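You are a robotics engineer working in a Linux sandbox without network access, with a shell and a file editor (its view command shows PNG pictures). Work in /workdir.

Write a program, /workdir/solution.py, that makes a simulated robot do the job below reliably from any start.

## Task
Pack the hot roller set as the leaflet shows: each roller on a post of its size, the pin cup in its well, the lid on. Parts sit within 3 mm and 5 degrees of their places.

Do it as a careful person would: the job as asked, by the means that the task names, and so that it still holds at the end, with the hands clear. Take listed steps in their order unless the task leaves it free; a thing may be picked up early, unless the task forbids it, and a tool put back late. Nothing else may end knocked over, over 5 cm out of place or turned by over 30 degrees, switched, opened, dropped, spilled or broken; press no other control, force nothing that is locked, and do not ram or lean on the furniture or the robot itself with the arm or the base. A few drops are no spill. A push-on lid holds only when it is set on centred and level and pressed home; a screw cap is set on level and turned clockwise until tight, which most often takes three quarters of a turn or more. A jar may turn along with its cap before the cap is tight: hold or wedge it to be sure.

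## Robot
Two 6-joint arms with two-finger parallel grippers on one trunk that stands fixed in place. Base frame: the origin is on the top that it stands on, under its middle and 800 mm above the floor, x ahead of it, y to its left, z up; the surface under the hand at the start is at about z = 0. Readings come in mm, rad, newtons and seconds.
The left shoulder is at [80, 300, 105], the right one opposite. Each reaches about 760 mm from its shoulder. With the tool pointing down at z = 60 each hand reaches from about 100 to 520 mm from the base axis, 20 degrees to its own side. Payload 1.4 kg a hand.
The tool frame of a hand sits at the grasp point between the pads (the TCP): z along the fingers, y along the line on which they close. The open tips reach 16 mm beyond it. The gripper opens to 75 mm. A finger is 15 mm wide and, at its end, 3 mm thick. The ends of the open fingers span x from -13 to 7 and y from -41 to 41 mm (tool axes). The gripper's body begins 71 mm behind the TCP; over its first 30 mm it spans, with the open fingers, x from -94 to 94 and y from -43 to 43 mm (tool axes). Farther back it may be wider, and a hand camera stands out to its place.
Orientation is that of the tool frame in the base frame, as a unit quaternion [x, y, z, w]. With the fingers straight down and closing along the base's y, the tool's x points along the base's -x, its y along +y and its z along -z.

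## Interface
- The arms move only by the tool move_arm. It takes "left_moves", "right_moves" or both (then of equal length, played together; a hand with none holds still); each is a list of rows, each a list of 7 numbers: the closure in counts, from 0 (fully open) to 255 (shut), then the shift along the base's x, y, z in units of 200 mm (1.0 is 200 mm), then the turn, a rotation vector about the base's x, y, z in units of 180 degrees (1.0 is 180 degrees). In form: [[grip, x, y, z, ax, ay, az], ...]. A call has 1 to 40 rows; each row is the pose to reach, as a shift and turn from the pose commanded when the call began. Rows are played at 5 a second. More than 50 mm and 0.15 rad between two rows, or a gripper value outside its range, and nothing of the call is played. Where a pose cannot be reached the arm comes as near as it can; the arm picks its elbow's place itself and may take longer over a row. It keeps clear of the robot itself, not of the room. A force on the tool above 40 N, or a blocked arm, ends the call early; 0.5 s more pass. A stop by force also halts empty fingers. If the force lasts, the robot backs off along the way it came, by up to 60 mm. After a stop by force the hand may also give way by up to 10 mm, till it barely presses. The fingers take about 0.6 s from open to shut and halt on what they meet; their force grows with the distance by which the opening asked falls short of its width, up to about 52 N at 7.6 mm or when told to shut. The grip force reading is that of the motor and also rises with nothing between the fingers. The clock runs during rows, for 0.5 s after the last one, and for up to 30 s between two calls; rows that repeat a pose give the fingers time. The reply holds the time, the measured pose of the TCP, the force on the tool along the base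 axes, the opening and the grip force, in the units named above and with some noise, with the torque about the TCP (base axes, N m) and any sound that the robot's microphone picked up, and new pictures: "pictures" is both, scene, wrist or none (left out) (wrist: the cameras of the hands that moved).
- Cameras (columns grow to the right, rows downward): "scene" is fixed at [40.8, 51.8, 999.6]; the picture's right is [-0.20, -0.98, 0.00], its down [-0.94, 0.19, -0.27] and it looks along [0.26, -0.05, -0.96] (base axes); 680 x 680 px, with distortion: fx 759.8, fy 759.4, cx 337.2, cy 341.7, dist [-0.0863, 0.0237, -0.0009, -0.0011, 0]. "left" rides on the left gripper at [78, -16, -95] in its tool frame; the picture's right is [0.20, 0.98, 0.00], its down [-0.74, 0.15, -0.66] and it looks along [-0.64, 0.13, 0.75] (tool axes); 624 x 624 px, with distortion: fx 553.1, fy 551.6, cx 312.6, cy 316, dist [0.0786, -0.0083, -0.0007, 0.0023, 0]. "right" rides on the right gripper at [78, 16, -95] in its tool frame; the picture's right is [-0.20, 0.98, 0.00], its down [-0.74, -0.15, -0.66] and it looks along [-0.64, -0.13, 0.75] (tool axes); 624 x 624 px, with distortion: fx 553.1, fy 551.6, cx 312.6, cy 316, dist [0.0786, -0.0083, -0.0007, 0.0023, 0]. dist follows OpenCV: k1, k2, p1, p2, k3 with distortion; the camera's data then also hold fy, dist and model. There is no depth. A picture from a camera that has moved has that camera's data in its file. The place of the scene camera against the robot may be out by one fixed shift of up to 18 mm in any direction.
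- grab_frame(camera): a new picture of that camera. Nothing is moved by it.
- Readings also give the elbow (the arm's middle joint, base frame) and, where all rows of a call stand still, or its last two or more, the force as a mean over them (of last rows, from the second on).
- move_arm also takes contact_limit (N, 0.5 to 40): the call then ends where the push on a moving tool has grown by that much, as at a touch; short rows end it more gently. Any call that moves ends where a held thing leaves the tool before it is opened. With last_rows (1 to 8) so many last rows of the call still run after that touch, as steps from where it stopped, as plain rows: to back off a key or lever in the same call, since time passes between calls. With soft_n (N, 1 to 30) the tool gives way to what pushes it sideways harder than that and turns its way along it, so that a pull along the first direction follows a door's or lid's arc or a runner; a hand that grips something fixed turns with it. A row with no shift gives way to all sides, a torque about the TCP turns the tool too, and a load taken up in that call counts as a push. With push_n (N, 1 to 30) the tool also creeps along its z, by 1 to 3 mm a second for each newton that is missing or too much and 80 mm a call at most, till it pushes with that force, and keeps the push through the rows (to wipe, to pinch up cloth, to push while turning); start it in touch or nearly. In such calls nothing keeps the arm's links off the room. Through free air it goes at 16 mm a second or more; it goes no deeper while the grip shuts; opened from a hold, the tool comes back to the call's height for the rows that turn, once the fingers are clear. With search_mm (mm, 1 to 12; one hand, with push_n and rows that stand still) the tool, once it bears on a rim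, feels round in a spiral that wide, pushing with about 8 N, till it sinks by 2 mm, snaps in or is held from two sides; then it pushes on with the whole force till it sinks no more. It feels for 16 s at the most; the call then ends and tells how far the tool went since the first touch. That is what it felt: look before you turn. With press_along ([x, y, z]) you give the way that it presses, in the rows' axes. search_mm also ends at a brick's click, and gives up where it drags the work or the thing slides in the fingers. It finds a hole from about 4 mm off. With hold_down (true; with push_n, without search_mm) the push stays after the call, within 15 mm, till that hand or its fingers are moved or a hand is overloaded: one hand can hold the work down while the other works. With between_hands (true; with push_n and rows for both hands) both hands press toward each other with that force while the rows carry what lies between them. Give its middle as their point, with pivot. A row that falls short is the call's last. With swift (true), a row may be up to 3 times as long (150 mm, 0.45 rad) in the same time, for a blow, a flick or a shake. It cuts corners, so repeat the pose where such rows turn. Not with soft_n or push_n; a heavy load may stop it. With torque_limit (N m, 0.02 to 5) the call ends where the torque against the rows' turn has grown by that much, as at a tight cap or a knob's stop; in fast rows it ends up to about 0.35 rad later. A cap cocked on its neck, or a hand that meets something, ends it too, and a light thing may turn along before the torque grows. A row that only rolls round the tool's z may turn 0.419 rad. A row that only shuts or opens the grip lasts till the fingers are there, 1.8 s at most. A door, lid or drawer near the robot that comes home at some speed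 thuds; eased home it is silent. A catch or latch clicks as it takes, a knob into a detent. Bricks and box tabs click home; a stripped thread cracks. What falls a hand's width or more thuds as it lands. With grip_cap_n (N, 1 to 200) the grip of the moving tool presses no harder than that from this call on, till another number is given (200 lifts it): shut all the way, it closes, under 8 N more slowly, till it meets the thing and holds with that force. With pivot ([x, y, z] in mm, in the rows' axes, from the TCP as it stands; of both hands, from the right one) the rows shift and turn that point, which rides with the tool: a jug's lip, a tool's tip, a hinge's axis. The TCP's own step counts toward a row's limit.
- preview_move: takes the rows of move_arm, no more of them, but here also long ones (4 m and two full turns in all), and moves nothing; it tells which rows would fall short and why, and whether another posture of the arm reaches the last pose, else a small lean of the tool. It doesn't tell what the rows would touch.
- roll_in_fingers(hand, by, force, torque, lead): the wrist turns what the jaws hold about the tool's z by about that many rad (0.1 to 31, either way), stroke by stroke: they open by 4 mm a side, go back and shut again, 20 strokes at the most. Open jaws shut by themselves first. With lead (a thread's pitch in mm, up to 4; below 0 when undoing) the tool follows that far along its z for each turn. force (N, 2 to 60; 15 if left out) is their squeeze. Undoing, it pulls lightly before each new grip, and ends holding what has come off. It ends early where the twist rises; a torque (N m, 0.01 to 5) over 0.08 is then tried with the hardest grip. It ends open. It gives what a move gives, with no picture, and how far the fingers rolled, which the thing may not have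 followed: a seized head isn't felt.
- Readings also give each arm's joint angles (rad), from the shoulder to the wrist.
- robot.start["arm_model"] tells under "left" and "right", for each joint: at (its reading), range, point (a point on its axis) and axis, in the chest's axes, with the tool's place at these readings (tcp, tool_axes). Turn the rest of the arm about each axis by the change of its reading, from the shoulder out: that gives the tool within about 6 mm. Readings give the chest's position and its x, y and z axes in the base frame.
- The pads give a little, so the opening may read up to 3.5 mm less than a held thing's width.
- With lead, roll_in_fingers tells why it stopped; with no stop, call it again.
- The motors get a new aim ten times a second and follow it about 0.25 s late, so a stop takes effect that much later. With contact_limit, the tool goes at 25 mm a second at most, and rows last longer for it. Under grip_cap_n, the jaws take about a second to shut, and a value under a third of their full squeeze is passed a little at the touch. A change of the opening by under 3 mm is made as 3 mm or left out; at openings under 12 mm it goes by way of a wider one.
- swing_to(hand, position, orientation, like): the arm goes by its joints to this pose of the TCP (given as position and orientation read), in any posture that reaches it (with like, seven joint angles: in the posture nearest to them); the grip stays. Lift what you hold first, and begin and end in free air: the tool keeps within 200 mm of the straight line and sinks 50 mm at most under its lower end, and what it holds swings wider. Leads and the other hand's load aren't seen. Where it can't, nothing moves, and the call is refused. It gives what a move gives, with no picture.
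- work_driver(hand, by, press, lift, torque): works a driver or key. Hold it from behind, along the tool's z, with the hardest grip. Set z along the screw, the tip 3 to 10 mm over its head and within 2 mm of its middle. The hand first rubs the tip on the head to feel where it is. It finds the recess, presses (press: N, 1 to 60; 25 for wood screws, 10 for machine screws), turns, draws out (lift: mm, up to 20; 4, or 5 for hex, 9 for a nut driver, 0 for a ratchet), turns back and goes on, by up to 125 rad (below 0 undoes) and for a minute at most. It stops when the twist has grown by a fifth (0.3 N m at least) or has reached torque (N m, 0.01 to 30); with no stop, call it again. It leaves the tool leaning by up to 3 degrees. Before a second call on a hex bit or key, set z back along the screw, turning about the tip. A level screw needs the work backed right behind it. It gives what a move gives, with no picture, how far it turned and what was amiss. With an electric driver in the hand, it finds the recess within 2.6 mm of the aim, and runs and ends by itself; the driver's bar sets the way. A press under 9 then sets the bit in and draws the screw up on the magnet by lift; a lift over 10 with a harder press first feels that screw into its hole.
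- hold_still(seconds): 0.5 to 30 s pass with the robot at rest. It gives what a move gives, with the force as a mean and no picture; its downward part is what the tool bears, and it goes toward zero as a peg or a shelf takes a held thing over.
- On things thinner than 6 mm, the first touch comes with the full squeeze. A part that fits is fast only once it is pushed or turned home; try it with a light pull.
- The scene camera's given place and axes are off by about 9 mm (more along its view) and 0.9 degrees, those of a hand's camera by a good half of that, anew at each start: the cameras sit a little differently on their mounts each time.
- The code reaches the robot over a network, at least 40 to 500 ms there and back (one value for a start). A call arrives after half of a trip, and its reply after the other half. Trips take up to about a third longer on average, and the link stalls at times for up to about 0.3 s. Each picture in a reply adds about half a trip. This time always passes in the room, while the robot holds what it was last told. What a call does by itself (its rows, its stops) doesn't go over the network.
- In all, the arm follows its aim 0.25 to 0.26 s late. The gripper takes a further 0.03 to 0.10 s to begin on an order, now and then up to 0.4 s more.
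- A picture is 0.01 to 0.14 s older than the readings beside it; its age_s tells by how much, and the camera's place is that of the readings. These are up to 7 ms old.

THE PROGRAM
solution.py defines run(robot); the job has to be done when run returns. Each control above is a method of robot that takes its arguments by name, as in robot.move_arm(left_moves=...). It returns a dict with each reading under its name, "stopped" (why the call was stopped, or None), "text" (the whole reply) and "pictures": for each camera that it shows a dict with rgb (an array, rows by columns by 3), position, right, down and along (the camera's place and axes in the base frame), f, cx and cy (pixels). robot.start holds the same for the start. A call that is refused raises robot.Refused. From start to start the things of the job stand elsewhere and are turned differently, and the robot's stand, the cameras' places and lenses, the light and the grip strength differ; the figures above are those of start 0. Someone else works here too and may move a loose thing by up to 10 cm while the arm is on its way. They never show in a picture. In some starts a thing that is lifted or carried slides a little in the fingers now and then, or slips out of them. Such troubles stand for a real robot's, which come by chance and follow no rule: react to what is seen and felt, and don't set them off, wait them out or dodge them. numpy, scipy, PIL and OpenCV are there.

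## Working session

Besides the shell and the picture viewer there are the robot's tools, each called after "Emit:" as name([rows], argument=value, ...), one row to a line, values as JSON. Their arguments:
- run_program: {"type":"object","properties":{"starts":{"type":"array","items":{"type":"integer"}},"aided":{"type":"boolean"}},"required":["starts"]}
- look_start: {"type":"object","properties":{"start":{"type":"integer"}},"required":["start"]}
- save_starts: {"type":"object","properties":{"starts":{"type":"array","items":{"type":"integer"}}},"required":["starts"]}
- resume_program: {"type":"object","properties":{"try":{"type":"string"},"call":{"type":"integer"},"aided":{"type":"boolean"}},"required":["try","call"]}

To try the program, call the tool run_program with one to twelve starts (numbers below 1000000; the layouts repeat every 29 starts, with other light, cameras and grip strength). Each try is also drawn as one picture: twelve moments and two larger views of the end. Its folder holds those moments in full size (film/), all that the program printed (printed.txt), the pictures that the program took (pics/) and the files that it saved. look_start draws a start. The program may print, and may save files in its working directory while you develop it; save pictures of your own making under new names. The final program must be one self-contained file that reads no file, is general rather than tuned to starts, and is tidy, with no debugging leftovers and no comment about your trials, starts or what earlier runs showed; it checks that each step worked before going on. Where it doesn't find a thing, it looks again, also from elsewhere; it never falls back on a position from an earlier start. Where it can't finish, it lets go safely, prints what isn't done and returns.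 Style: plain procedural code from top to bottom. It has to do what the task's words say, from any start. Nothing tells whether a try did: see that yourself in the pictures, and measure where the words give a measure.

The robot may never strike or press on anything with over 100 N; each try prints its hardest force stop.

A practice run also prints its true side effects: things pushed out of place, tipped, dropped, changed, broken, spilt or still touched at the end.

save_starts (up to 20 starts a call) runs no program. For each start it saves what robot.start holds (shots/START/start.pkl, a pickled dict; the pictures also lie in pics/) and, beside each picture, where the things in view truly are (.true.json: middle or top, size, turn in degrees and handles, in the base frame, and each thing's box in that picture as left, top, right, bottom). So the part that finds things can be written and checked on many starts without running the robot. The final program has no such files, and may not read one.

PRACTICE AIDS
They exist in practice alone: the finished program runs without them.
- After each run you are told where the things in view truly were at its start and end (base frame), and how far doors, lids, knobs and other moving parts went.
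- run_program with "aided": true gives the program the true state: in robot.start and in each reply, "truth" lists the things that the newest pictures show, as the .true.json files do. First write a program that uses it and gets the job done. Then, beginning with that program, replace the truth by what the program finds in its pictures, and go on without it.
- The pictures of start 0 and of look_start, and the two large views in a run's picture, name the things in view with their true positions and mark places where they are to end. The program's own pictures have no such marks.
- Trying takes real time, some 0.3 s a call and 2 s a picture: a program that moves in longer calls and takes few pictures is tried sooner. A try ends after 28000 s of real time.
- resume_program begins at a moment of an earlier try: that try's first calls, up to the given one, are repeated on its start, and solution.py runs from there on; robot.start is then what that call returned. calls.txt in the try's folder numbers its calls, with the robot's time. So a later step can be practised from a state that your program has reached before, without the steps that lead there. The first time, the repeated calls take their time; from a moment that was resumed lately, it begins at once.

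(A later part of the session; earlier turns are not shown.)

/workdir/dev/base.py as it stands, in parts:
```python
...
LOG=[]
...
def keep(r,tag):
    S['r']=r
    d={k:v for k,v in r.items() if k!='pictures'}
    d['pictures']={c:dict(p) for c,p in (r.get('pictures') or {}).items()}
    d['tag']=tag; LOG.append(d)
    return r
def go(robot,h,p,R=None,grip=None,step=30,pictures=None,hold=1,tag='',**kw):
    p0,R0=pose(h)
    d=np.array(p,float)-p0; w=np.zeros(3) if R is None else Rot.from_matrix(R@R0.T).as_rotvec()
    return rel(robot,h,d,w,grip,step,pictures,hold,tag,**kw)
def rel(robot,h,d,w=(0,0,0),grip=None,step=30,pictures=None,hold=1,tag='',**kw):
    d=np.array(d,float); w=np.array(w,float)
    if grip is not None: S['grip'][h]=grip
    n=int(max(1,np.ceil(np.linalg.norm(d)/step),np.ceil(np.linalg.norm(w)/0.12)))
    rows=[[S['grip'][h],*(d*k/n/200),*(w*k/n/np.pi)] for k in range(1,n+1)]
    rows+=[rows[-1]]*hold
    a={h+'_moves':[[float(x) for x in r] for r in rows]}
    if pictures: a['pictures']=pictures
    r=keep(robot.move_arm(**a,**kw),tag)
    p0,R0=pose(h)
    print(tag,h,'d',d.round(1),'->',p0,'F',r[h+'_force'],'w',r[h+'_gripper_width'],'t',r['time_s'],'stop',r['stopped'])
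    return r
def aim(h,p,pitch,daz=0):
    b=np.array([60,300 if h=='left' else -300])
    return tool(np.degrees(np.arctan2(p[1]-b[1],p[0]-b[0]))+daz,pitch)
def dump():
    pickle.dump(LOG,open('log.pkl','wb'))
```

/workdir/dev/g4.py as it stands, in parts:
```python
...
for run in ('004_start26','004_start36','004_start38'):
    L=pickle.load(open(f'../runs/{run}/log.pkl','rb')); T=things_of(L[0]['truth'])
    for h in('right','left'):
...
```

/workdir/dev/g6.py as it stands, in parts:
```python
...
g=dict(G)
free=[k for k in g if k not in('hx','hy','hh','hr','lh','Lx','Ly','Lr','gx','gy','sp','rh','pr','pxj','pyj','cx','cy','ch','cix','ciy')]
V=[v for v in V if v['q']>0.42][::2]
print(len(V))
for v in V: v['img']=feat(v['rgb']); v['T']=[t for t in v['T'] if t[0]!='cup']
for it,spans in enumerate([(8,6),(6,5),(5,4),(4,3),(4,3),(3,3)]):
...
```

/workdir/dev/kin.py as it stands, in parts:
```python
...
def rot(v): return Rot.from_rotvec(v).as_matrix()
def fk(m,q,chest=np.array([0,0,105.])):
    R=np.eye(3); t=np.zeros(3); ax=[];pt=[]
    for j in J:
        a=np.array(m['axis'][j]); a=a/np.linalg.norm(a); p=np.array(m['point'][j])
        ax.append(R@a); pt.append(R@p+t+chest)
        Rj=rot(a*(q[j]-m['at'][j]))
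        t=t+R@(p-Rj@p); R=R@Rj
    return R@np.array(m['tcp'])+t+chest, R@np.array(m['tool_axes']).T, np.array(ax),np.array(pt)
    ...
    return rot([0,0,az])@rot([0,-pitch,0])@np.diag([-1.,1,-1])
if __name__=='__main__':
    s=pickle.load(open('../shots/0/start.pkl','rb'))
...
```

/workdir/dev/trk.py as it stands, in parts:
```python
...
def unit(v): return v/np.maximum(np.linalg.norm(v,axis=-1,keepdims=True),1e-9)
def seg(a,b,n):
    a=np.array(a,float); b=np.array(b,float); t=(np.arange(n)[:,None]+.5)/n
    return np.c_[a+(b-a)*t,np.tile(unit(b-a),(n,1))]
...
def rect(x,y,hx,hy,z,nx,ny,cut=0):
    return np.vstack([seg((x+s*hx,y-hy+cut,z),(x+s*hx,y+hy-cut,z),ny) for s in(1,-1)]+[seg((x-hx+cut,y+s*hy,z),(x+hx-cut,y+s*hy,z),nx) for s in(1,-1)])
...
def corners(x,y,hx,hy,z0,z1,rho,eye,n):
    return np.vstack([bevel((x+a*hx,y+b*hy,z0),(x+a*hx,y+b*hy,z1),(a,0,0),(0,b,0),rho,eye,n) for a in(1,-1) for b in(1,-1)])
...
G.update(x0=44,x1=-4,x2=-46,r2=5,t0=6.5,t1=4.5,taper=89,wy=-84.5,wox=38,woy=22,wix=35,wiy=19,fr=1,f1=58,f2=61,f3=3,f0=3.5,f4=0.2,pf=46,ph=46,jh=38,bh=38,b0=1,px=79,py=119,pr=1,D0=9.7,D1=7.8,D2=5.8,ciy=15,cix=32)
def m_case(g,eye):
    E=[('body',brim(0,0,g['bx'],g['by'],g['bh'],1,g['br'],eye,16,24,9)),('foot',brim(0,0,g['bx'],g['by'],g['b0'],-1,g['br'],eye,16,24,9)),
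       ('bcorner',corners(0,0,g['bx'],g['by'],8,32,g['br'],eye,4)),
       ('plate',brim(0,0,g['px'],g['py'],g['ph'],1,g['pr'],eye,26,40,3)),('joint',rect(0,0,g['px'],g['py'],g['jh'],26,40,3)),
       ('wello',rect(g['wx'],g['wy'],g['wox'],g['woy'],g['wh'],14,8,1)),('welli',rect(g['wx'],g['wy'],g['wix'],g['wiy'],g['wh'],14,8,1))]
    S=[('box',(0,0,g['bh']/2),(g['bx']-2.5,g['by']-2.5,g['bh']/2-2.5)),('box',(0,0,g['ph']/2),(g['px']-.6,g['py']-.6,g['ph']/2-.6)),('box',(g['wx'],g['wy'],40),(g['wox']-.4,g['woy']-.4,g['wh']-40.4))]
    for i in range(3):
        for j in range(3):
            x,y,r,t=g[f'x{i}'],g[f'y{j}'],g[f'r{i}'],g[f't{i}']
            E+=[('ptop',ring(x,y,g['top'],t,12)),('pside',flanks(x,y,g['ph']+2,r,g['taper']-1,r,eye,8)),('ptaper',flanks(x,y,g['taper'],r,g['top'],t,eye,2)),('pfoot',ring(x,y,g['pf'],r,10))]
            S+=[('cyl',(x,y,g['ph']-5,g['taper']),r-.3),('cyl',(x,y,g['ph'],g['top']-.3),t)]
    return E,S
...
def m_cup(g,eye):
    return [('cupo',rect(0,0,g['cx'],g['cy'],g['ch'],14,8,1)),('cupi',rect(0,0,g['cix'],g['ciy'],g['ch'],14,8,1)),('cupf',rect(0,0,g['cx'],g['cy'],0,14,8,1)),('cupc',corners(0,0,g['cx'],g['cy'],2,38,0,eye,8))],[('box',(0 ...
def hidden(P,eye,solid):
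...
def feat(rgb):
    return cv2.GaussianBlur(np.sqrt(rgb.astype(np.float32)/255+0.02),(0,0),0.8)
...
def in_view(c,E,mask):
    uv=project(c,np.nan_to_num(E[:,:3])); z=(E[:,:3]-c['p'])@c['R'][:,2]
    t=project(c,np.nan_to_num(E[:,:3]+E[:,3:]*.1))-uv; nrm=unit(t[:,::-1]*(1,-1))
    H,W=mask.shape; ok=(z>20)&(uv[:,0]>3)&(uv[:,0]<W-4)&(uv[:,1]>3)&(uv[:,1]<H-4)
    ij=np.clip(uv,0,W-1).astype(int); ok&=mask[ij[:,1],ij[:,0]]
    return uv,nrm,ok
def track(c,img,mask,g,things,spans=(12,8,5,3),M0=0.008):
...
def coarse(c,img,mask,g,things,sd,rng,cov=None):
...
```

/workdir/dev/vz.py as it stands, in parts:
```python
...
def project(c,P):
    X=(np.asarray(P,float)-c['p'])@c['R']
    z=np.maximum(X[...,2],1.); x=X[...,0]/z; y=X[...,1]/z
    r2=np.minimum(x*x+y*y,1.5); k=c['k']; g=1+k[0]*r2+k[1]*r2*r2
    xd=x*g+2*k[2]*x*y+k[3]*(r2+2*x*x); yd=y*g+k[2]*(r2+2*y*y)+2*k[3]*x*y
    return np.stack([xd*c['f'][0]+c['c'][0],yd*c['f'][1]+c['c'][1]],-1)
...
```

```bash
cd /workdir/dev; cat > g8.py <<'EOF'
from trk import *
from PIL import Image, ImageDraw
V=pickle.load(open('views.pkl','rb')); g=pickle.load(open('g.pkl','rb'))
# cross-section voting: every edge peak near an edge line is a ray in the section plane
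def section(ax,sg,lo,hi,u0,u1,z0,z1,res=.05):
    U,Z=np.meshgrid(np.arange(u0,u1,res),np.arange(z1,z0,-res)); acc=np.zeros(U.shape); n=0
    for v in V:
        if v['q']<.45: continue
        if 'c2' not in v: v['img']=feat(v['rgb']); v['c2']=track(v['c'],v['img'],v['mask'],g,v['T'],(5,3))[0]
        c=v['c2']; cp=[t[1] for t in v['T'] if t[0]=='case'][0]
        for s in sg:
            t=np.linspace(lo,hi,40); um=(u0+u1)/2
            P=np.zeros((40,3)); P[:,ax]=s*um; P[:,1-ax]=t; P[:,2]=(z0+z1)/2; T=np.zeros((40,3)); T[:,1-ax]=1
            uv,nrm,ok=in_view(c,np.c_[P+cp,T],v['mask'])
            if ok.sum()<10 or np.linalg.norm(P[ok]+cp-c['p'],axis=1).mean()>260: continue
            # resample along a line in the section, perpendicular to the view
            e=c['p']-cp; e2=np.array([s*e[ax],e[2]]); m=np.array([um,(z0+z1)/2]); d=unit(m-e2); pr=np.array([d[1],-d[0]])
            k=np.arange(-20,20,.1); Q=np.zeros((ok.sum(),len(k),3)); Q[...,ax]=s*(m[0]+k*pr[0]); Q[...,2]=m[1]+k*pr[1]; Q[...,1-ax]=t[ok][:,None]
            q=project(c,Q+cp).astype(np.float32); a=cv2.remap(v['img'],q[...,0],q[...,1],cv2.INTER_CUBIC,borderMode=cv2.BORDER_REPLICATE)
            gm=np.median(np.linalg.norm(np.gradient(a,axis=1),axis=2),0); gm=cv2.GaussianBlur(gm[None],(0,0),1)[0]
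            pk=np.where((gm[1:-1]>gm[:-2])&(gm[1:-1]>=gm[2:])&(gm[1:-1]>.003))[0]+1
            for j in pk:
                dd=unit(m+k[j]*pr-e2); dist=(U-e2[0])*dd[1]-(Z-e2[1])*dd[0]; acc+=np.exp(-.5*(dist/.06)**2)*min(gm[j]/.008,1)
    im=Image.fromarray(np.clip(acc*70,0,255).astype(np.uint8)).convert('RGB'); dr=ImageDraw.Draw(im)
    for u in range(int(u0),int(u1),2): dr.text(((u-u0)/res,0),'|'+str(u),fill='yellow')
    for z in range(int(z0),int(z1),2): dr.text((0,(z1-z)/res-5),'-'+str(z),fill='yellow')
    return np.array(im)
a=section(0,(1,-1),-110,110,66,90,30,54); b=section(1,(1,-1),-70,70,106,130,30,54)
c=section(0,(1,-1),-100,-68,24,48,40,64); d=section(1,(-1,),-30,30,54,78,40,64); e=section(1,(-1,),-30,30,94,118,40,64)
Image.fromarray(np.vstack([np.hstack([a,b,0*a]),np.hstack([c,d,e])])).save('/tmp/a.png')
EOF
python3 g8.py && echo ok
```

```text
ok
```

View /tmp/a.png

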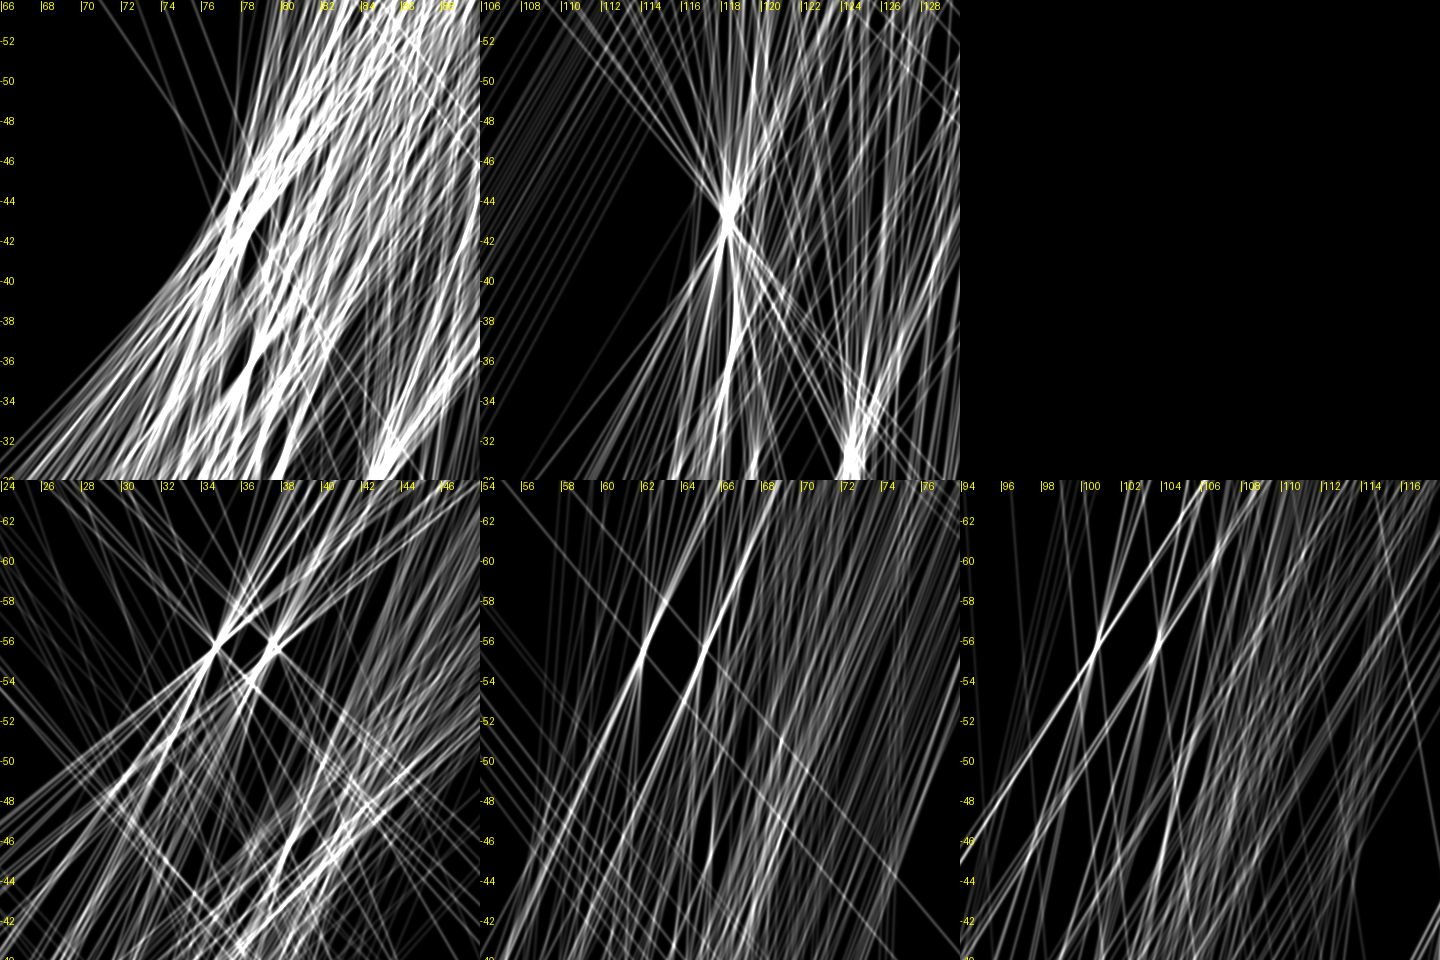

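```bash
cd /workdir/dev; python3 - <<'EOF'
s=open('trk.py').read()
s=s.replace("def m_case","G.update(ph=44,pf=44,px=78.5,py=118.5,jh=35.5,bh=36,br=8.5,b0=2.8,wox=37.7,wix=34.8,woy=22.3,wiy=19.3,wh=55.7,fr=.75,f0=2.4,f3=3.8,B1=13.65,B2=9.75,D0=9.8,D1=7.9,D2=5.9,mx=149.3,my=394.2,cfx=34,cfy=17,cdx=0,cdy=0)\ndef m_case",1)
s=s.replace("""return [('cupo',rect(0,0,g['cx'],g['cy'],g['ch'],14,8,1)),('cupi',rect(0,0,g['cix'],g['ciy'],g['ch'],14,8,1)),('cupf',rect(0,0,g['cx'],g['cy'],0,14,8,1)),('cupc',corners(0,0,g['cx'],g['cy'],2,38,0,eye,8))],[('box',(0,0,g['ch']/2),(g['cx']-.3,g['cy']-.3,g['ch']/2-.3))]""",
"""x,y=g['cdx'],g['cdy']
    return [('cupo',rect(x,y,g['cx'],g['cy'],g['ch'],14,8,1)),('cupi',rect(x,y,g['cix'],g['ciy'],g['ch'],14,8,1)),('cupf',rect(x,y,g['cfx'],g['cfy'],0,14,8,1)),('cupc',np.vstack([seg((x+a*g['cfx'],y+b*g['cfy'],0),(x+a*g['cx'],y+b*g['cy'],g['ch']),8) for a in(1,-1) for b in(1,-1)]))],[('box',(x,y,g['ch']/2),(g['cfx']-.5,g['cfy']-.5,g['ch']/2-.3))]""")
open('trk.py','w').write(s)
s=open('g6.py').read()
s=s.replace(",'cx','cy','ch','cix','ciy'","").replace("v['T']=[t for t in v['T'] if t[0]!='cup']","v['T']=[t for t in v['T'] if t[0]!='cup' or v['run']!='004_start26']").replace("[::2]","[1::2]")
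open('g6.py','w').write(s)
EOF
OMP_NUM_THREADS=1 timeout 570 python3 g6.py
```

```text
60
0 0.52
1 0.17
2 0.05
3 0.03
4 0.03
5 0.03
{'bx': 85.03, 'by': 125.0, 'bh': 36.09, 'br': 8.33, 'px': 78.34, 'py': 118.38, 'ph': 43.81, 'x0': 44.0, 'x1': -4.04, 'x2': -46.04, 'y0': 84.96, 'y1': 29.97, 'y2': -25.03, 'r0': 8.96, 'r1': 6.92, 'r2': 4.93, 't0': 6.51, 't1': 4.48, 't2': 2.46, 'top': 94.02, 'taper': 89.0, 'wy': -84.49, 'wx': 0.08, 'wox': 37.84, 'woy': 22.31, 'wix': 34.79, 'wiy': 19.28, 'wh': 55.61, 'R0': 18.07, 'R1': 14.57, 'R2': 11.08, 'B0': 17.12, 'B1': 13.67, 'B2': 9.61, 'D0': 9.78, 'D1': 7.91, 'D2': 5.9, 'f1': 57.94, 'f0': 2.52, 'fr': 0.63, 'mx': 149.34, 'my': 394.41, 'lx': -0.01, 'ly': 0.0, 'cx': 33.79, 'cy': 16.79, 'ch': 39.51, 'cix': 31.53, 'ciy': 14.62, 'f2': 61.02, 'f3': 3.83, 'f4': 0.21, 'pf': 43.79, 'jh': 35.45, 'b0': 2.87, 'cfx': 33.49, 'cfy': 16.96, 'cdx': -0.03, 'cdy': 0.18}
rfoot2 2534 0.6 0.64 | disc 4042 0.83 0.29 | rtop 5966 0.59 0.58 | ptop 3641 0.77 0.35 | rfoot 2515 0.58 0.47 | ~x 3266 0.7 0.26 | rfoot3 2876 0.76 0.38 | rtop2 3154 0.79 0.28 | ~y 3151 0.67 0.29 | mat 2014 0.75 0.35 | ptaper 1212 0.72 0.44 | pfoot 1868 0.58 0.5 | plate 1406 0.81 0.23 | rtop3 4756 0.72 0.37 | body 172 0.86 0.23 | pside 5114 0.72 0.41 | rside 4775 0.65 0.65 | bcorner 202 0.79 0.45 | joint 1604 0.66 0.45 | foot 866 0.83 0.29 | welli 689 0.78 0.41 | wello 693 0.63 0.47 | cupi 932 0.84 0.27 | cupc 388 0.77 0.49 | cupf 275 0.77 0.44 | cupo 911 0.76 0.36 | 
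```

```bash
cd /workdir/dev; cat > g9.py <<'EOF'
from trk import *
import kin
V=pickle.load(open('views.pkl','rb')); g=pickle.load(open('g.pkl','rb')); rng=np.random.default_rng(0)
def covfor(v,c0,sp,sa):
    p=np.array(v['d'][v['h']+'_position']); A=np.eye(6); u=c0['p']-p; A[:3,3:]=np.array([[0,u[2],-u[1]],[-u[2],0,u[0]],[u[1],-u[0],0]])
    return A@np.diag(np.array([sp]*3+[sa]*3)**2)@A.T
for v in V:
    v['img']=feat(v['rgb'])
    if v['run']=='004_start26': v['T']=[t for t in v['T'] if t[0]!='cup']
    v['c'],info=track(v['c'],v['img'],v['mask'],g,v['T'],(8,5,3,3)); v['q']=info['w'].mean(); v['cov']=info['cov']; v['n']=len(info['w'])
for rep in range(2):
  for v in V:
    if v['q']>.55: continue
    good=[u for u in V if u['run']==v['run'] and u['h']==v['h'] and u['q']>.55]
    good.sort(key=lambda u:np.linalg.norm(u['c0']['p']-v['c0']['p']))
    starts=[dict(v['c0'],R=v['c0']['R']@u['c0']['R'].T@u['c']['R'],p=v['c0']['p']+v['c0']['R']@u['c0']['R'].T@(u['c']['p']-u['c0']['p'])) for u in good[:2]]
    for c0,sp,sa in [(c,5,.025) for c in starts]+[(v['c0'],12,.06)]:
        c=coarse(c0,v['img'],v['mask'],g,v['T'],None,rng,covfor(v,c0,sp,sa)); c,info=track(c,v['img'],v['mask'],g,v['T'],(12,8,5,3,3))
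        if info['w'].mean()>v['q']: v['c']=c; v['q']=info['w'].mean(); v['cov']=info['cov']; v['n']=len(info['w'])
        if v['q']>.55: break
print(np.sort([round(v['q'],2) for v in V])[:30])
for v in V: del v['img']
pickle.dump(V,open('views.pkl','wb'))
EOF
OMP_NUM_THREADS=1 timeout 570 python3 g9.py
cat > g10.py <<'EOF'
from trk import *
import kin
np.set_printoptions(precision=2,suppress=True,linewidth=170)
V=[v for v in pickle.load(open('views.pkl','rb')) if v['q']>.52 and v['n']>250]
def mount(h):
    s=-1 if h=='left' else 1
    return np.array([78,16.*s,-95])
for run in ('004_start26','004_start36','004_start38'):
  for h in('right','left'):
    W=[v for v in V if v['run']==run and v['h']==h]; m=W[0]['model']
    Q=np.array([v['d'][h+'_joint angles'] for v in W])
    # camera in tool, as read
    rel=[]
    for v in W:
        p=np.array(v['d'][h+'_position']); R=Rot.from_quat(v['d'][h+'_orientation']).as_matrix(); P,F,_,_=kin.fk(m,v['d'][h+'_joint angles'])
        rel.append(np.r_[F.T@(v['c0']['p']-P),Rot.from_matrix(F.T@v['c0']['R']).as_rotvec()])
    rel=np.array(rel); mp=rel.mean(0)[:3]; mR=rot(rel.mean(0)[3:])
    def res(x):
        r=[]
        for v,q in zip(W,Q):
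            q=q.copy(); q[kin.J]+=x[:6]; P,F,_,_=kin.fk(m,q)
            cp=P+F@(mp+x[6:9]); cR=F@rot(x[9:12])@mR
            r.append(np.r_[v['c']['p']-cp,200*Rot.from_matrix(v['c']['R']@cR.T).as_rotvec()])
        return np.r_[np.ravel(r),x[:6]/.05,x[6:9]/3,x[9:]/.006]
    s=least_squares(res,np.zeros(12)); r=s.fun[:-12].reshape(-1,6)
    print(run,h,len(W),'fk-vs-read sd',rel.std(0)*[1,1,1,57,57,57],'\n   dq deg',np.degrees(s.x[:6]),'mount',s.x[6:9],np.degrees(s.x[9:]),'rms',r.std(0)*[1,1,1,.286,.286,.286])
EOF
python3 g10.py
```

```text
[0.45 0.45 0.47 0.51 0.57 0.57 0.58 0.58 0.58 0.59 0.59 0.59 0.6  0.62
 0.62 0.62 0.62 0.62 0.62 0.62 0.63 0.63 0.63 0.63 0.63 0.64 0.64 0.64
 0.64 0.64]
004_start26 right 22 fk-vs-read sd [0.19 0.15 0.19 0.05 0.06 0.04] 
   dq deg [-0.22  1.1   1.54  2.52  3.7  -2.2 ] mount [-1.47 -8.89  1.39] [-0.16  0.27  0.21] rms [1.14 2.33 1.15 0.29 0.2  0.21]
004_start26 left 26 fk-vs-read sd [0.17 0.14 0.17 0.06 0.06 0.05] 
   dq deg [-1.45  0.86  0.53  1.05 -0.63 -1.95] mount [-6.55 -5.27 -5.87] [0.16 0.55 0.2 ] rms [0.84 2.7  1.38 0.22 0.2  0.18]
004_start36 right 26 fk-vs-read sd [0.17 0.16 0.19 0.05 0.05 0.05] 
   dq deg [-0.72 -0.14  2.06  0.11  0.31  2.38] mount [ 1.64 -4.53 -2.2 ] [-0.46 -0.3   0.17] rms [1.58 1.2  0.88 0.42 0.17 0.2 ]
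004_start36 left 26 fk-vs-read sd [0.22 0.19 0.14 0.05 0.05 0.04] 
   dq deg [-0.74  0.66  1.79  0.85  1.79 -1.74] mount [-6.19 -0.33 -3.53] [-0.2   0.21  0.06] rms [1.04 2.57 1.88 0.45 0.17 0.14]
004_start38 right 26 fk-vs-read sd [0.22 0.19 0.17 0.06 0.05 0.05] 
   dq deg [ 0.14  0.08 -0.26  0.64  0.33  0.75] mount [ 1.95  1.31 -5.19] [ 0.19  0.23 -0.02] rms [0.55 0.57 0.67 0.18 0.13 0.16]
004_start38 left 26 fk-vs-read sd [0.17 0.16 0.16 0.05 0.05 0.05] 
   dq deg [-0.65  0.3   1.42  0.8   0.17 -3.34] mount [-8.62 -0.87  1.09] [-0.1 -0.1  0.1] rms [0.89 2.63 0.79 0.21 0.16 0.19]
```

```bash
cd /workdir/dev; cat > g11.py <<'EOF'
from trk import *
import kin
from PIL import Image, ImageDraw
np.set_printoptions(precision=2,suppress=True,linewidth=170)
A=pickle.load(open('views.pkl','rb'))
im=Image.new('RGB',(1800,1200),'white'); dr=ImageDraw.Draw(im); row=0
def grav(m,q):
    P,F,ax,pt=kin.fk(m,q)
    # point masses: upper arm, forearm, wrist, hand
    ms=[((pt[1]+pt[2])/2,1.2,2),((pt[2]+pt[3])/2,0.9,3),(pt[4],0.5,4),(P+F@np.array([-30,0,-110]),0.9,6)]
    return np.array([sum(np.cross(c-pt[j],[0,0,-9.81e-3*w])@ax[j] for c,w,n in ms if j<n) for j in range(6)])
for run in ('004_start26','004_start36','004_start38'):
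  L=pickle.load(open(f'../runs/{run}/log.pkl','rb'))
  for h in('right','left'):
    W=[v for v in A if v['run']==run and v['h']==h and v['q']>.52 and v['n']>250]; m=W[0]['model']
    Q=np.array([v['d'][h+'_joint angles'] for v in W]); ts=[d['time_s'] for d in L]
    Qp=np.array([L[ts.index(v['d']['time_s'])-1][h+'_joint angles'] for v in W]); D=(Q-Qp)[:,kin.J]
    Gv=np.array([grav(m,q) for q in Q]); TQ=[]
    rel=[]
    for v in W:
        P,F,ax,pt=kin.fk(m,v['d'][h+'_joint angles'])
        rel.append(np.r_[F.T@(v['c0']['p']-P),Rot.from_matrix(F.T@v['c0']['R']).as_rotvec()])
        TQ.append(np.cross(ax,P-pt)@np.array(v['d'][h+'_force'])/1000+ax@np.array(v['d'][h+'_ft_torque']))
    TQ=np.array(TQ); rel=np.array(rel); mp=rel.mean(0)[:3]; mR=rot(rel.mean(0)[3:])
    def res(x):
        r=[]
        for v,q,gv,d,tq in zip(W,Q,Gv,D,TQ):
            q=q.copy(); q[kin.J]+=x[:6]+x[12:18]*gv+x[18:24]*np.tanh(d/.02); P,F,_,_=kin.fk(m,q)
            cp=P+F@(mp+x[6:9]); cR=F@rot(x[9:12])@mR
            r.append(np.r_[v['c']['p']-cp,200*Rot.from_matrix(v['c']['R']@cR.T).as_rotvec()])
        return np.r_[np.ravel(r)/.5,x[:6]/.05,x[6:9]/4,x[9:12]/.006,x[12:18]/.01,x[18:]/.01]
    s=least_squares(res,np.zeros(24)); r=s.fun[:-24].reshape(-1,6)*.5
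    print(run,h,'dq',np.degrees(s.x[:6]),'mount',s.x[6:9],np.degrees(s.x[9:12]),'\n   flex',np.degrees(s.x[12:18]),'lash',np.degrees(s.x[18:]),'rms',r.std(0)*[1,1,1,.286,.286,.286])
    for v,q,gv,d,tq in zip(W,Q,Gv,D,TQ):
        F=v['c']['R']@mR.T@rot(s.x[9:12]).T; P=v['c']['p']-F@(mp+s.x[6:9])
        qq=q.copy()
        for k in range(5):
            P0,F0,ax,pt=kin.fk(m,qq); qq[kin.J]+=np.linalg.solve(np.vstack([np.cross(ax,P0-pt).T,ax.T]),np.r_[P-P0,Rot.from_matrix(F@F0.T).as_rotvec()])
        v['dq']=np.degrees(qq-q)[kin.J]
    DQ=np.array([v['dq'] for v in W]); DQ-=np.median(DQ,0)
    for j in range(6):
        X=Gv[:,j] if j else TQ[:,0]; x=(X-X.min())/(np.ptp(X)+1e-9)
        dr.rectangle([j*300,row*200,j*300+295,row*200+195],outline='gray'); dr.text((j*300+3,row*200),f'j{j+1} {X.min():.2f}..{X.max():.2f}',fill='black')
        for a,b,d in zip(x,DQ[:,j],D[:,j]):
            u,w=j*300+10+a*275,row*200+100-b*80; dr.ellipse([u-3,w-3,u+3,w+3],fill='red' if d>0 else 'blue')
    row+=1
im.save('/tmp/a.png')
EOF
python3 g11.py
```

```text
004_start26 right dq [-0.17  1.28 -2.95  2.53  3.77 -2.04] mount [-0.33 -9.06  2.1 ] [-0.25  0.5   0.11] 
   flex [-0.   -0.02  0.83  0.05 -0.49  0.02] lash [-0.23 -0.05 -0.04  0.09  0.06 -0.06] rms [1.03 2.13 0.92 0.33 0.19 0.14]
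004_start26 left dq [-1.31  0.8  -3.84  1.15 -0.5  -1.93] mount [-7.26 -5.36 -6.07] [0.27 0.48 0.13] 
   flex [-0.   -0.01  0.93 -0.29 -0.67  0.01] lash [-0.36 -0.04 -0.03 -0.08 -0.07  0.04] rms [0.72 2.26 1.19 0.23 0.16 0.23]
004_start36 right dq [-0.68 -0.33 -0.08  0.37  0.32  2.49] mount [ 1.49 -4.87 -1.87] [-0.45 -0.32  0.12] 
   flex [ 0.    0.05  0.43 -0.38 -1.05  0.03] lash [-0.11 -0.09 -0.12 -0.12 -0.03 -0.04] rms [1.52 1.2  0.88 0.35 0.13 0.14]
004_start36 left dq [-0.71  0.57 -5.91  1.3   1.88 -1.73] mount [-5.91 -0.44 -3.31] [-0.09  0.33  0.04] 
   flex [-0.    0.03  1.54 -0.95 -0.89 -0.01] lash [-0.22 -0.09 -0.09 -0.09 -0.    0.  ] rms [1.06 2.31 1.58 0.41 0.1  0.21]
004_start38 right dq [ 0.26 -0.44 -0.45 -0.1   0.46  0.85] mount [ 1.66  0.91 -7.37] [0.09 0.33 0.  ] 
   flex [-0.    0.09  0.15  0.41  0.08  0.  ] lash [-0.16 -0.1  -0.02  0.01 -0.08 -0.08] rms [0.39 0.4  0.54 0.12 0.07 0.08]
004_start38 left dq [-0.56  0.58 -2.28  1.34  0.09 -3.28] mount [-7.65 -0.43  3.63] [-0.19 -0.02  0.07] 
   flex [ 0.   -0.02  0.6  -0.03  0.17 -0.  ] lash [-0.29  0.05  0.09 -0.07  0.02 -0.11] rms [1.02 2.22 0.68 0.24 0.11 0.13]
```

View /tmp/a.png

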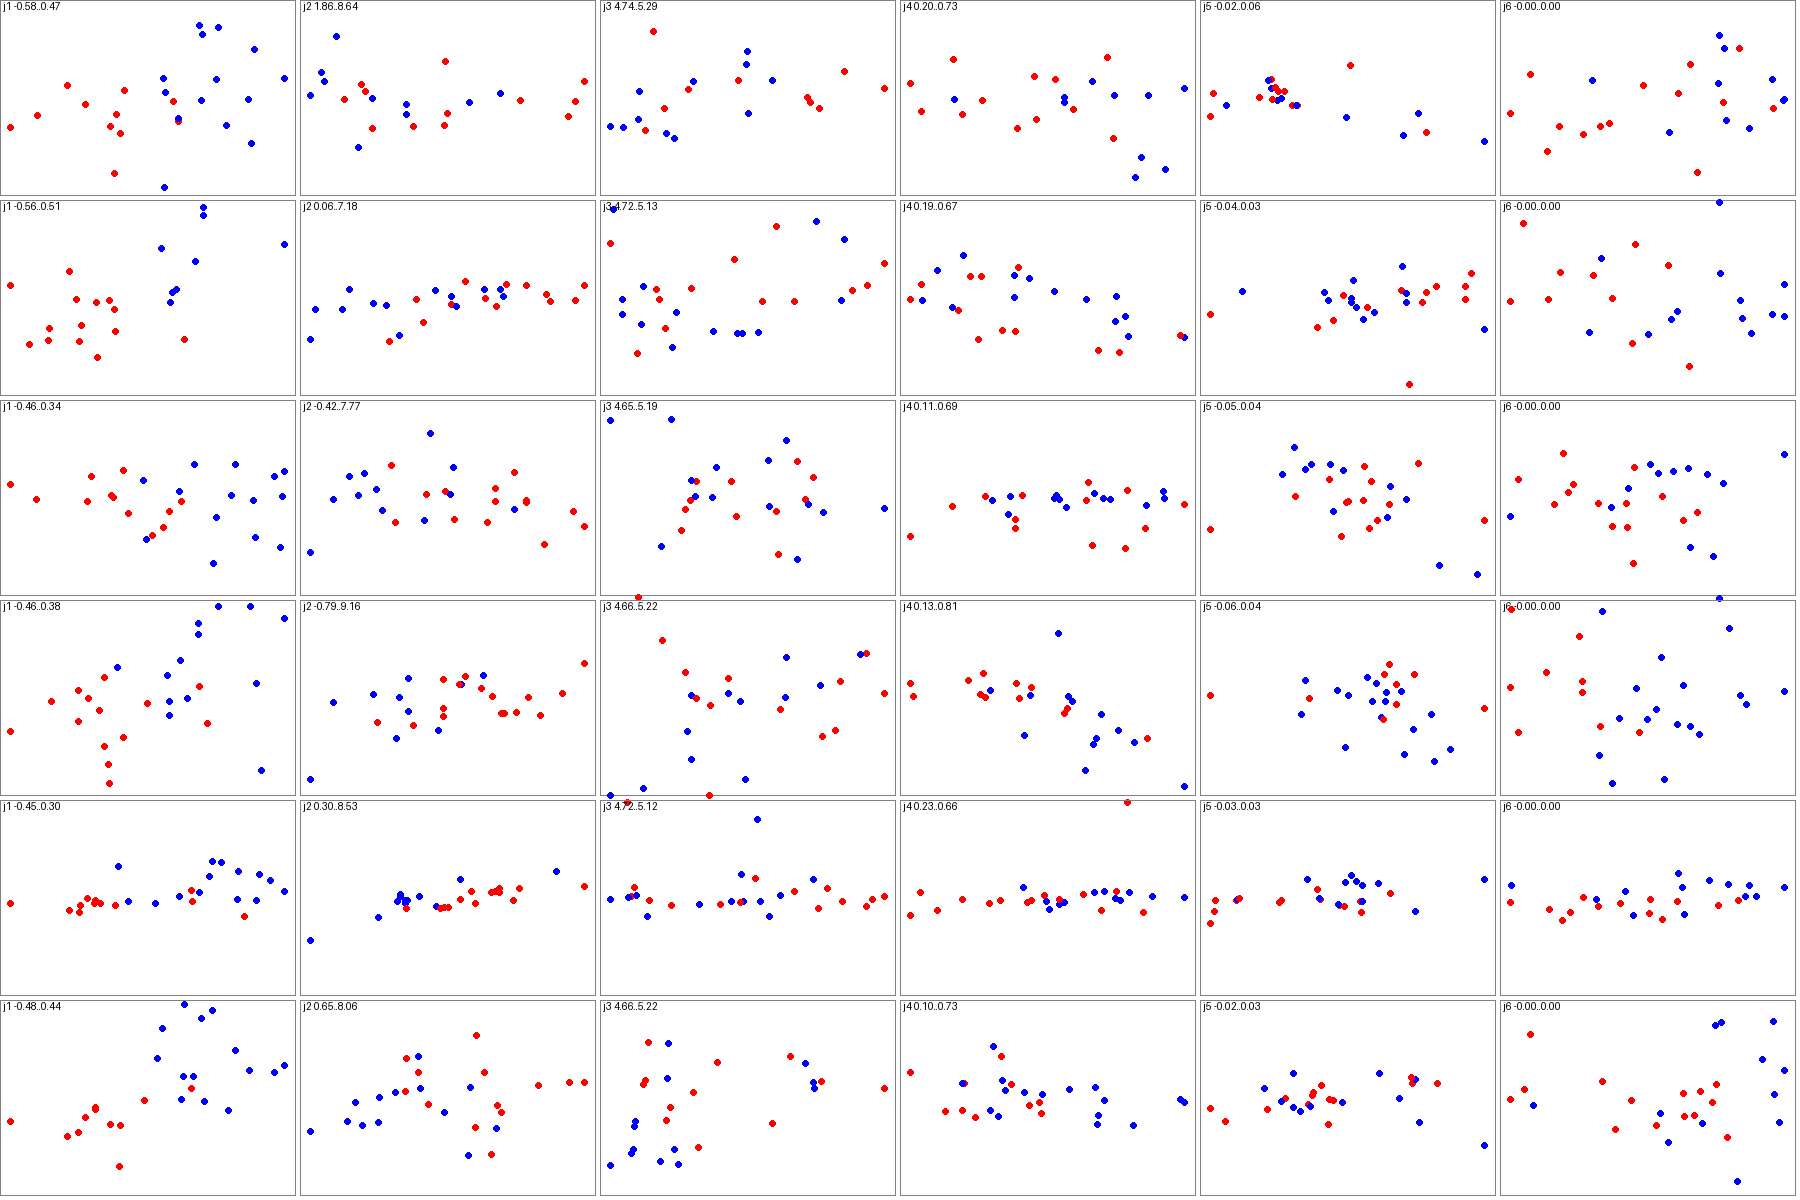

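```bash
cd /workdir/dev; cat > g12.py <<'EOF'
from trk import *
import kin
np.set_printoptions(precision=2,suppress=True,linewidth=190)
A=pickle.load(open('views.pkl','rb'))
def grav(m,q):
    P,F,ax,pt=kin.fk(m,q)
    ms=[((pt[1]+pt[2])/2,1.2,2),((pt[2]+pt[3])/2,0.9,3),(pt[4],0.5,4),(P+F@np.array([-30,0,-110]),0.9,6)]
    return np.array([sum(np.cross(c-pt[j],[0,0,-9.81e-3*w])@ax[j] for c,w,n in ms if j<n) for j in range(6)])
def tw(a,p,c): return np.r_[np.cross(a,c-p),200*a]
sets=[]
for run in ('004_start26','004_start36','004_start38'):
  L=pickle.load(open(f'../runs/{run}/log.pkl','rb')); ts=[d['time_s'] for d in L]
  for h in('right','left'):
    W=[v for v in A if v['run']==run and v['h']==h and v['q']>.55 and v['n']>300]; m=W[0]['model']
    rows=[]; Y=[]
    for v in W:
        q=np.array(v['d'][h+'_joint angles']); P,F,ax,pt=kin.fk(m,q); c=v['c0']['p']; qq=q[kin.J]
        d=(q-np.array(L[ts.index(v['d']['time_s'])-1][h+'_joint angles']))[kin.J]
        Jq=np.array([tw(a,p,c) for a,p in zip(ax,pt)]).T; gv=grav(m,q)
        tq=np.cross(ax,P-pt)@np.array(v['d'][h+'_force'])/1000+ax@np.array(v['d'][h+'_ft_torque'])
        B=dict(off=Jq*.05,tool=np.array([np.r_[F[:,k]*6,0,0,0] for k in range(3)]+[tw(F[:,k],P,c)*.04 for k in range(3)]).T,
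          base=np.array([np.r_[np.eye(3)[k]*6,0,0,0] for k in range(3)]+[tw(np.eye(3)[k],pt[0],c)*.02 for k in range(3)]).T,
          gain=Jq*(qq-np.array(m['at'])[kin.J])*.02,lash=Jq*np.tanh(d/.02)*.005,flex=Jq*gv*.005,tq=Jq*tq*.01,
          sin=np.c_[Jq*np.sin(qq),Jq*np.cos(qq)]*.02,sin2=np.c_[Jq*np.sin(2*qq),Jq*np.cos(2*qq)]*.01,
          link=np.array([np.r_[unit(pt[k+1]-pt[k])*3,0,0,0] for k in range(5)]).T)
        rows.append(B); Y.append(np.r_[v['c']['p']-c,200*Rot.from_matrix(v['c']['R']@v['c0']['R'].T).as_rotvec()])
    sets.append((run,h,rows,np.array(Y),W))
def fit(keys,show=False):
    out=[]
    for run,h,rows,Y,W in sets:
        X=np.array([np.hstack([B[k] for k in keys]) for B in rows]); n=X.shape[2]; r=[]
        for i in range(len(Y)):
            Xi=np.delete(X,i,0).reshape(-1,n); x=np.linalg.solve(Xi.T@Xi+.5*np.eye(n),Xi.T@np.delete(Y,i,0).ravel()); r.append(Y[i]-X[i]@x)
        r=np.array(r); out.append((np.sqrt((r[:,:3]**2).sum(1).mean()),np.sqrt((r[:,3:]**2).sum(1).mean())*.286))
        if show:
            k0=0; print(run,h)
            for k in keys: n=rows[0][k].shape[1]; print('    ',k,x[k0:k0+n]); k0+=n
    print(keys,np.array(out).T.round(2).tolist())
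if __name__=='__main__':
  for keys in (['off','tool'],['tool','base'],['off','tool','base'],['off','tool','base','lash'],['off','tool','base','tq'],['off','tool','base','lash','gain'],['off','tool','base','lash','flex'],['off','tool','base','lash','link'],['off','tool','lash','sin'],['off','tool','base','lash','sin'],['off','tool','base','lash','sin','sin2','flex']): fit(keys)
EOF
python3 g12.py
```

```text
['off', 'tool'] [[3.14, 3.53, 2.51, 3.73, 1.1, 3.3], [0.46, 0.38, 0.53, 0.55, 0.29, 0.32]]
['tool', 'base'] [[3.9, 2.38, 1.99, 3.14, 0.64, 2.4], [1.37, 0.77, 0.77, 1.24, 0.24, 0.78]]
['off', 'tool', 'base'] [[0.93, 0.64, 0.75, 0.71, 0.65, 0.66], [0.22, 0.22, 0.25, 0.25, 0.19, 0.23]]
['off', 'tool', 'base', 'lash'] [[0.73, 0.44, 0.47, 0.55, 0.52, 0.45], [0.18, 0.11, 0.18, 0.2, 0.12, 0.1]]
['off', 'tool', 'base', 'tq'] [[0.8, 0.5, 0.65, 0.7, 0.59, 0.58], [0.2, 0.17, 0.21, 0.24, 0.16, 0.19]]
['off', 'tool', 'base', 'lash', 'gain'] [[0.68, 0.34, 0.4, 0.5, 0.4, 0.38], [0.15, 0.09, 0.16, 0.16, 0.08, 0.1]]
['off', 'tool', 'base', 'lash', 'flex'] [[0.65, 0.37, 0.41, 0.5, 0.39, 0.37], [0.14, 0.09, 0.16, 0.16, 0.08, 0.08]]
['off', 'tool', 'base', 'lash', 'link'] [[0.7, 0.37, 0.42, 0.55, 0.46, 0.36], [0.18, 0.11, 0.18, 0.2, 0.12, 0.1]]
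['off', 'tool', 'lash', 'sin'] [[2.88, 2.92, 2.42, 3.52, 0.81, 2.94], [0.48, 0.5, 0.44, 0.67, 0.18, 0.38]]
['off', 'tool', 'base', 'lash', 'sin'] [[0.67, 0.34, 0.42, 0.52, 0.39, 0.38], [0.14, 0.09, 0.16, 0.17, 0.08, 0.09]]
['off', 'tool', 'base', 'lash', 'sin', 'sin2', 'flex'] [[0.68, 0.34, 0.43, 0.49, 0.38, 0.36], [0.14, 0.09, 0.16, 0.17, 0.08, 0.08]]
```

```bash
cd /workdir/dev; python3 -c "
from g12 import *
fit(['off','tool','base','lash','flex'],True)
"
```

```text
004_start26 right
     off [ 0.23  0.12  0.1   1.58  0.76 -0.3 ]
     tool [ 0.74 -0.82  0.29  0.13  0.03  0.  ]
     base [ 3.38  0.16 -0.76 -0.47 -1.1   0.09]
     lash [-0.53 -0.14 -0.   -0.1  -0.21 -0.09]
     flex [0.   0.16 0.23 0.74 0.03 0.  ]
004_start26 left
     off [-0.17 -0.    0.01  0.9  -0.36 -0.12]
     tool [-0.58 -0.83 -0.75  0.1   0.07  0.34]
     base [ 1.95 -0.27 -0.56  0.24 -0.55  0.07]
     lash [-0.6  -0.12 -0.01 -0.08 -0.28 -0.13]
     flex [ 0.    0.17  0.22  0.75  0.05 -0.  ]
004_start36 right
     off [ 0.02  0.16  0.02  0.6  -0.3   0.73]
     tool [ 0.34 -0.21  0.18 -0.04 -0.17  0.64]
     base [ 1.8  -0.87 -0.5   0.03 -1.37  0.01]
     lash [-0.56 -0.17 -0.12 -0.14 -0.24 -0.2 ]
     flex [0.   0.21 0.47 0.3  0.04 0.  ]
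004_start36 left
     off [ 0.01  0.13 -0.    1.    0.29 -0.14]
     tool [-0.09 -0.24 -0.01 -0.11  0.11  0.18]
     base [ 2.52 -0.41 -0.67 -0.03 -1.25 -0.  ]
     lash [-0.44 -0.09 -0.06 -0.18 -0.17 -0.16]
     flex [ 0.    0.2   0.46  0.69  0.06 -0.  ]
004_start38 right
     off [-0.01  0.02  0.04 -0.04 -0.03  0.17]
     tool [ 0.25  0.09 -1.08 -0.04  0.26  0.11]
     base [ 0.08 -0.17 -0.06  0.02 -0.77 -0.  ]
     lash [-0.56 -0.11 -0.03 -0.09 -0.27 -0.23]
     flex [0.   0.2  0.19 0.42 0.02 0.  ]
004_start38 left
     off [ 0.06 -0.03  0.02  0.94 -0.09 -0.49]
     tool [-0.95 -0.37  0.74 -0.08 -0.1   0.5 ]
     base [ 1.93  0.05 -0.62 -0.01 -0.53 -0.02]
     lash [-0.6  -0.06  0.04 -0.11 -0.3  -0.17]
     flex [ 0.    0.16  0.11  0.8   0.04 -0.  ]
['off', 'tool', 'base', 'lash', 'flex'] [[0.65, 0.37, 0.41, 0.5, 0.39, 0.37], [0.14, 0.09, 0.16, 0.16, 0.08, 0.08]]
```

```bash
cd /workdir; python3 - <<'EOF'
s=open('dev/base.py').read()
s=s.replace("    print(tag,h,'d'","    LOG[-1]['cmd']=(h,d,w)\n    if 0: print(tag,h,'d'")
open('dev/base.py','w').write(s)
EOF
cat > dev/e3.py <<'EOF'
def run(robot):
    keep(robot.start,'start')
    try:
        rng=np.random.default_rng(1)
        for h in ('left','right'):
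            sg=1 if h=='left' else -1
            go(robot,h,(300,300*sg,190),aim(h,(300,300*sg),20),tag='up')
            go(robot,h,(330,30*sg,165),aim(h,(330,30*sg),22),tag='up')
            if h=='left':
              for d in ((0,1,0),(0,-1,0),(0,0,-1),(0,0,1)):
                for k in range(10): rel(robot,h,np.array(d)*1.5,tag='small',hold=0)
              for k in range(4): rel(robot,h,(0,0,0),tag='still',hold=4)
            for k in range(25):
                p=np.array([330,30*sg,165])+rng.uniform(-1,1,3)*(40,60,20)
                go(robot,h,p,aim(h,p,rng.uniform(20,28),rng.uniform(-15,15)),tag='mid',hold=1)
                if k%5==0:
                    for j in range(4): go(robot,h,p,tag='fix',hold=1)
            go(robot,h,(200,480*sg,190),aim(h,(200,480*sg),15),tag='park')
    finally:
        dump()
EOF
cat dev/base.py dev/e3.py > solution.py
```

```text
(no output)
```

Emit:
run_program(starts=[0,2])

```text
start 0: the program ran to its end; ended at 191 s after 140 calls; force stops 0; side effects: none; picture: runs/005_start0/film.png
truly, at the start (base frame, mm): roller case middle [303.0, -100.0, 52.0], turned -90.0 degrees; large hair roller middle [223.0, 90.0, 36.0], turned -90.0 degrees; large hair roller middle [303.0, 230.0, 36.0], turned -90.0 degrees; large hair roller middle [383.0, 160.0, 36.0], turned -90.0 degrees; medium hair roller middle [223.0, 160.0, 36.0], turned -90.0 degrees; medium hair roller middle [303.0, 90.0, 36.0], turned -90.0 degrees; medium hair roller middle [383.0, 230.0, 36.0], turned -90.0 degrees; small hair roller middle [223.0, 230.0, 36.0], turned -90.0 degrees; small hair roller middle [383.0, 90.0, 36.0], turned -90.0 degrees; small hair roller middle [303.0, 160.0, 36.0], turned -90.0 degrees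; pin cup middle [181.0, -30.0, 25.0], turned -180.0 degrees; clear roller lid middle [303.0, -365.0, 58.0], turned -180.0 degrees; grey work mat middle [303.0, -100.0, 3.0], turned -90.0 degrees; roller leaflet middle [567.0, -100.0, 133.0], turned -90.0 degrees
truly, at the end (base frame, mm): roller case middle [303.0, -100.0, 52.0], turned -90.0 degrees; large hair roller middle [223.0, 90.0, 36.0], turned -90.0 degrees; large hair roller middle [303.0, 230.0, 36.0], turned -90.0 degrees; large hair roller middle [383.0, 160.0, 36.0], turned -90.0 degrees; medium hair roller middle [223.0, 160.0, 36.0], turned -90.0 degrees; medium hair roller middle [303.0, 90.0, 36.0], turned -90.0 degrees; medium hair roller middle [383.0, 230.0, 36.0], turned -90.0 degrees; small hair roller middle [223.0, 230.0, 36.0], turned -90.0 degrees; small hair roller middle [383.0, 90.0, 36.0], turned -90.0 degrees; small hair roller middle [303.0, 160.0, 36.0], turned -90.0 degrees; pin cup middle [181.0, -30.0, 25.0], turned -180.0 degrees; clear roller lid middle [303.0, -365.0, 58.0], turned -180.0 degrees; polish lid middle [230.0, -740.0, 15.0], turned -90.0 degrees; polish tin middle [230.0, -740.0, 8.0], turned -90.0 degrees; shoe brush middle [325.0, -800.0, 20.0], turned -85.0 degrees; polish dauber middle [220.0, -830.0, 37.0], turned -90.0 degrees

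start 2: the program ran to its end; ended at 159 s after 140 calls; force stops 0; side effects: none; picture: runs/005_start2/film.png
truly, at the start (base frame, mm): roller case middle [303.0, -150.0, 52.0], turned -90.0 degrees; large hair roller middle [223.0, 40.0, 36.0], turned -90.0 degrees; large hair roller middle [303.0, 180.0, 36.0], turned -90.0 degrees; large hair roller middle [383.0, 110.0, 36.0], turned -90.0 degrees; medium hair roller middle [223.0, 110.0, 36.0], turned -90.0 degrees; medium hair roller middle [303.0, 40.0, 36.0], turned -90.0 degrees; medium hair roller middle [383.0, 180.0, 36.0], turned -90.0 degrees; small hair roller middle [223.0, 180.0, 36.0], turned -90.0 degrees; small hair roller middle [383.0, 40.0, 36.0], turned -90.0 degrees; small hair roller middle [303.0, 110.0, 36.0], turned -90.0 degrees; pin cup middle [106.0, 39.0, 20.0], turned -86.0 degrees; clear roller lid middle [303.0, -415.0, 58.0], turned -180.0 degrees; grey work mat middle [303.0, -150.0, 3.0], turned -90.0 degrees; roller leaflet middle [567.0, -150.0, 133.0], turned -90.0 degrees
truly, at the end (base frame, mm): roller case middle [303.0, -150.0, 52.0], turned -90.0 degrees; large hair roller middle [223.0, 40.0, 36.0], turned -90.0 degrees; large hair roller middle [303.0, 180.0, 36.0], turned -90.0 degrees; large hair roller middle [383.0, 110.0, 36.0], turned -90.0 degrees; medium hair roller middle [223.0, 110.0, 36.0], turned -90.0 degrees; medium hair roller middle [303.0, 40.0, 36.0], turned -90.0 degrees; medium hair roller middle [383.0, 180.0, 36.0], turned -90.0 degrees; small hair roller middle [223.0, 180.0, 36.0], turned -90.0 degrees; small hair roller middle [383.0, 40.0, 36.0], turned -90.0 degrees; small hair roller middle [303.0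, 110.0, 36.0], turned -90.0 degrees; pin cup middle [106.0, 39.0, 20.0], turned -86.0 degrees; clear roller lid middle [303.0, -415.0, 58.0], turned -180.0 degrees; polish lid middle [230.0, -790.0, 15.0], turned -90.0 degrees; polish tin middle [230.0, -790.0, 8.0], turned -90.0 degrees; grey work mat middle [303.0, -150.0, 3.0], turned -90.0 degrees; shoe brush middle [325.0, -850.0, 20.0], turned -85.0 degrees
```

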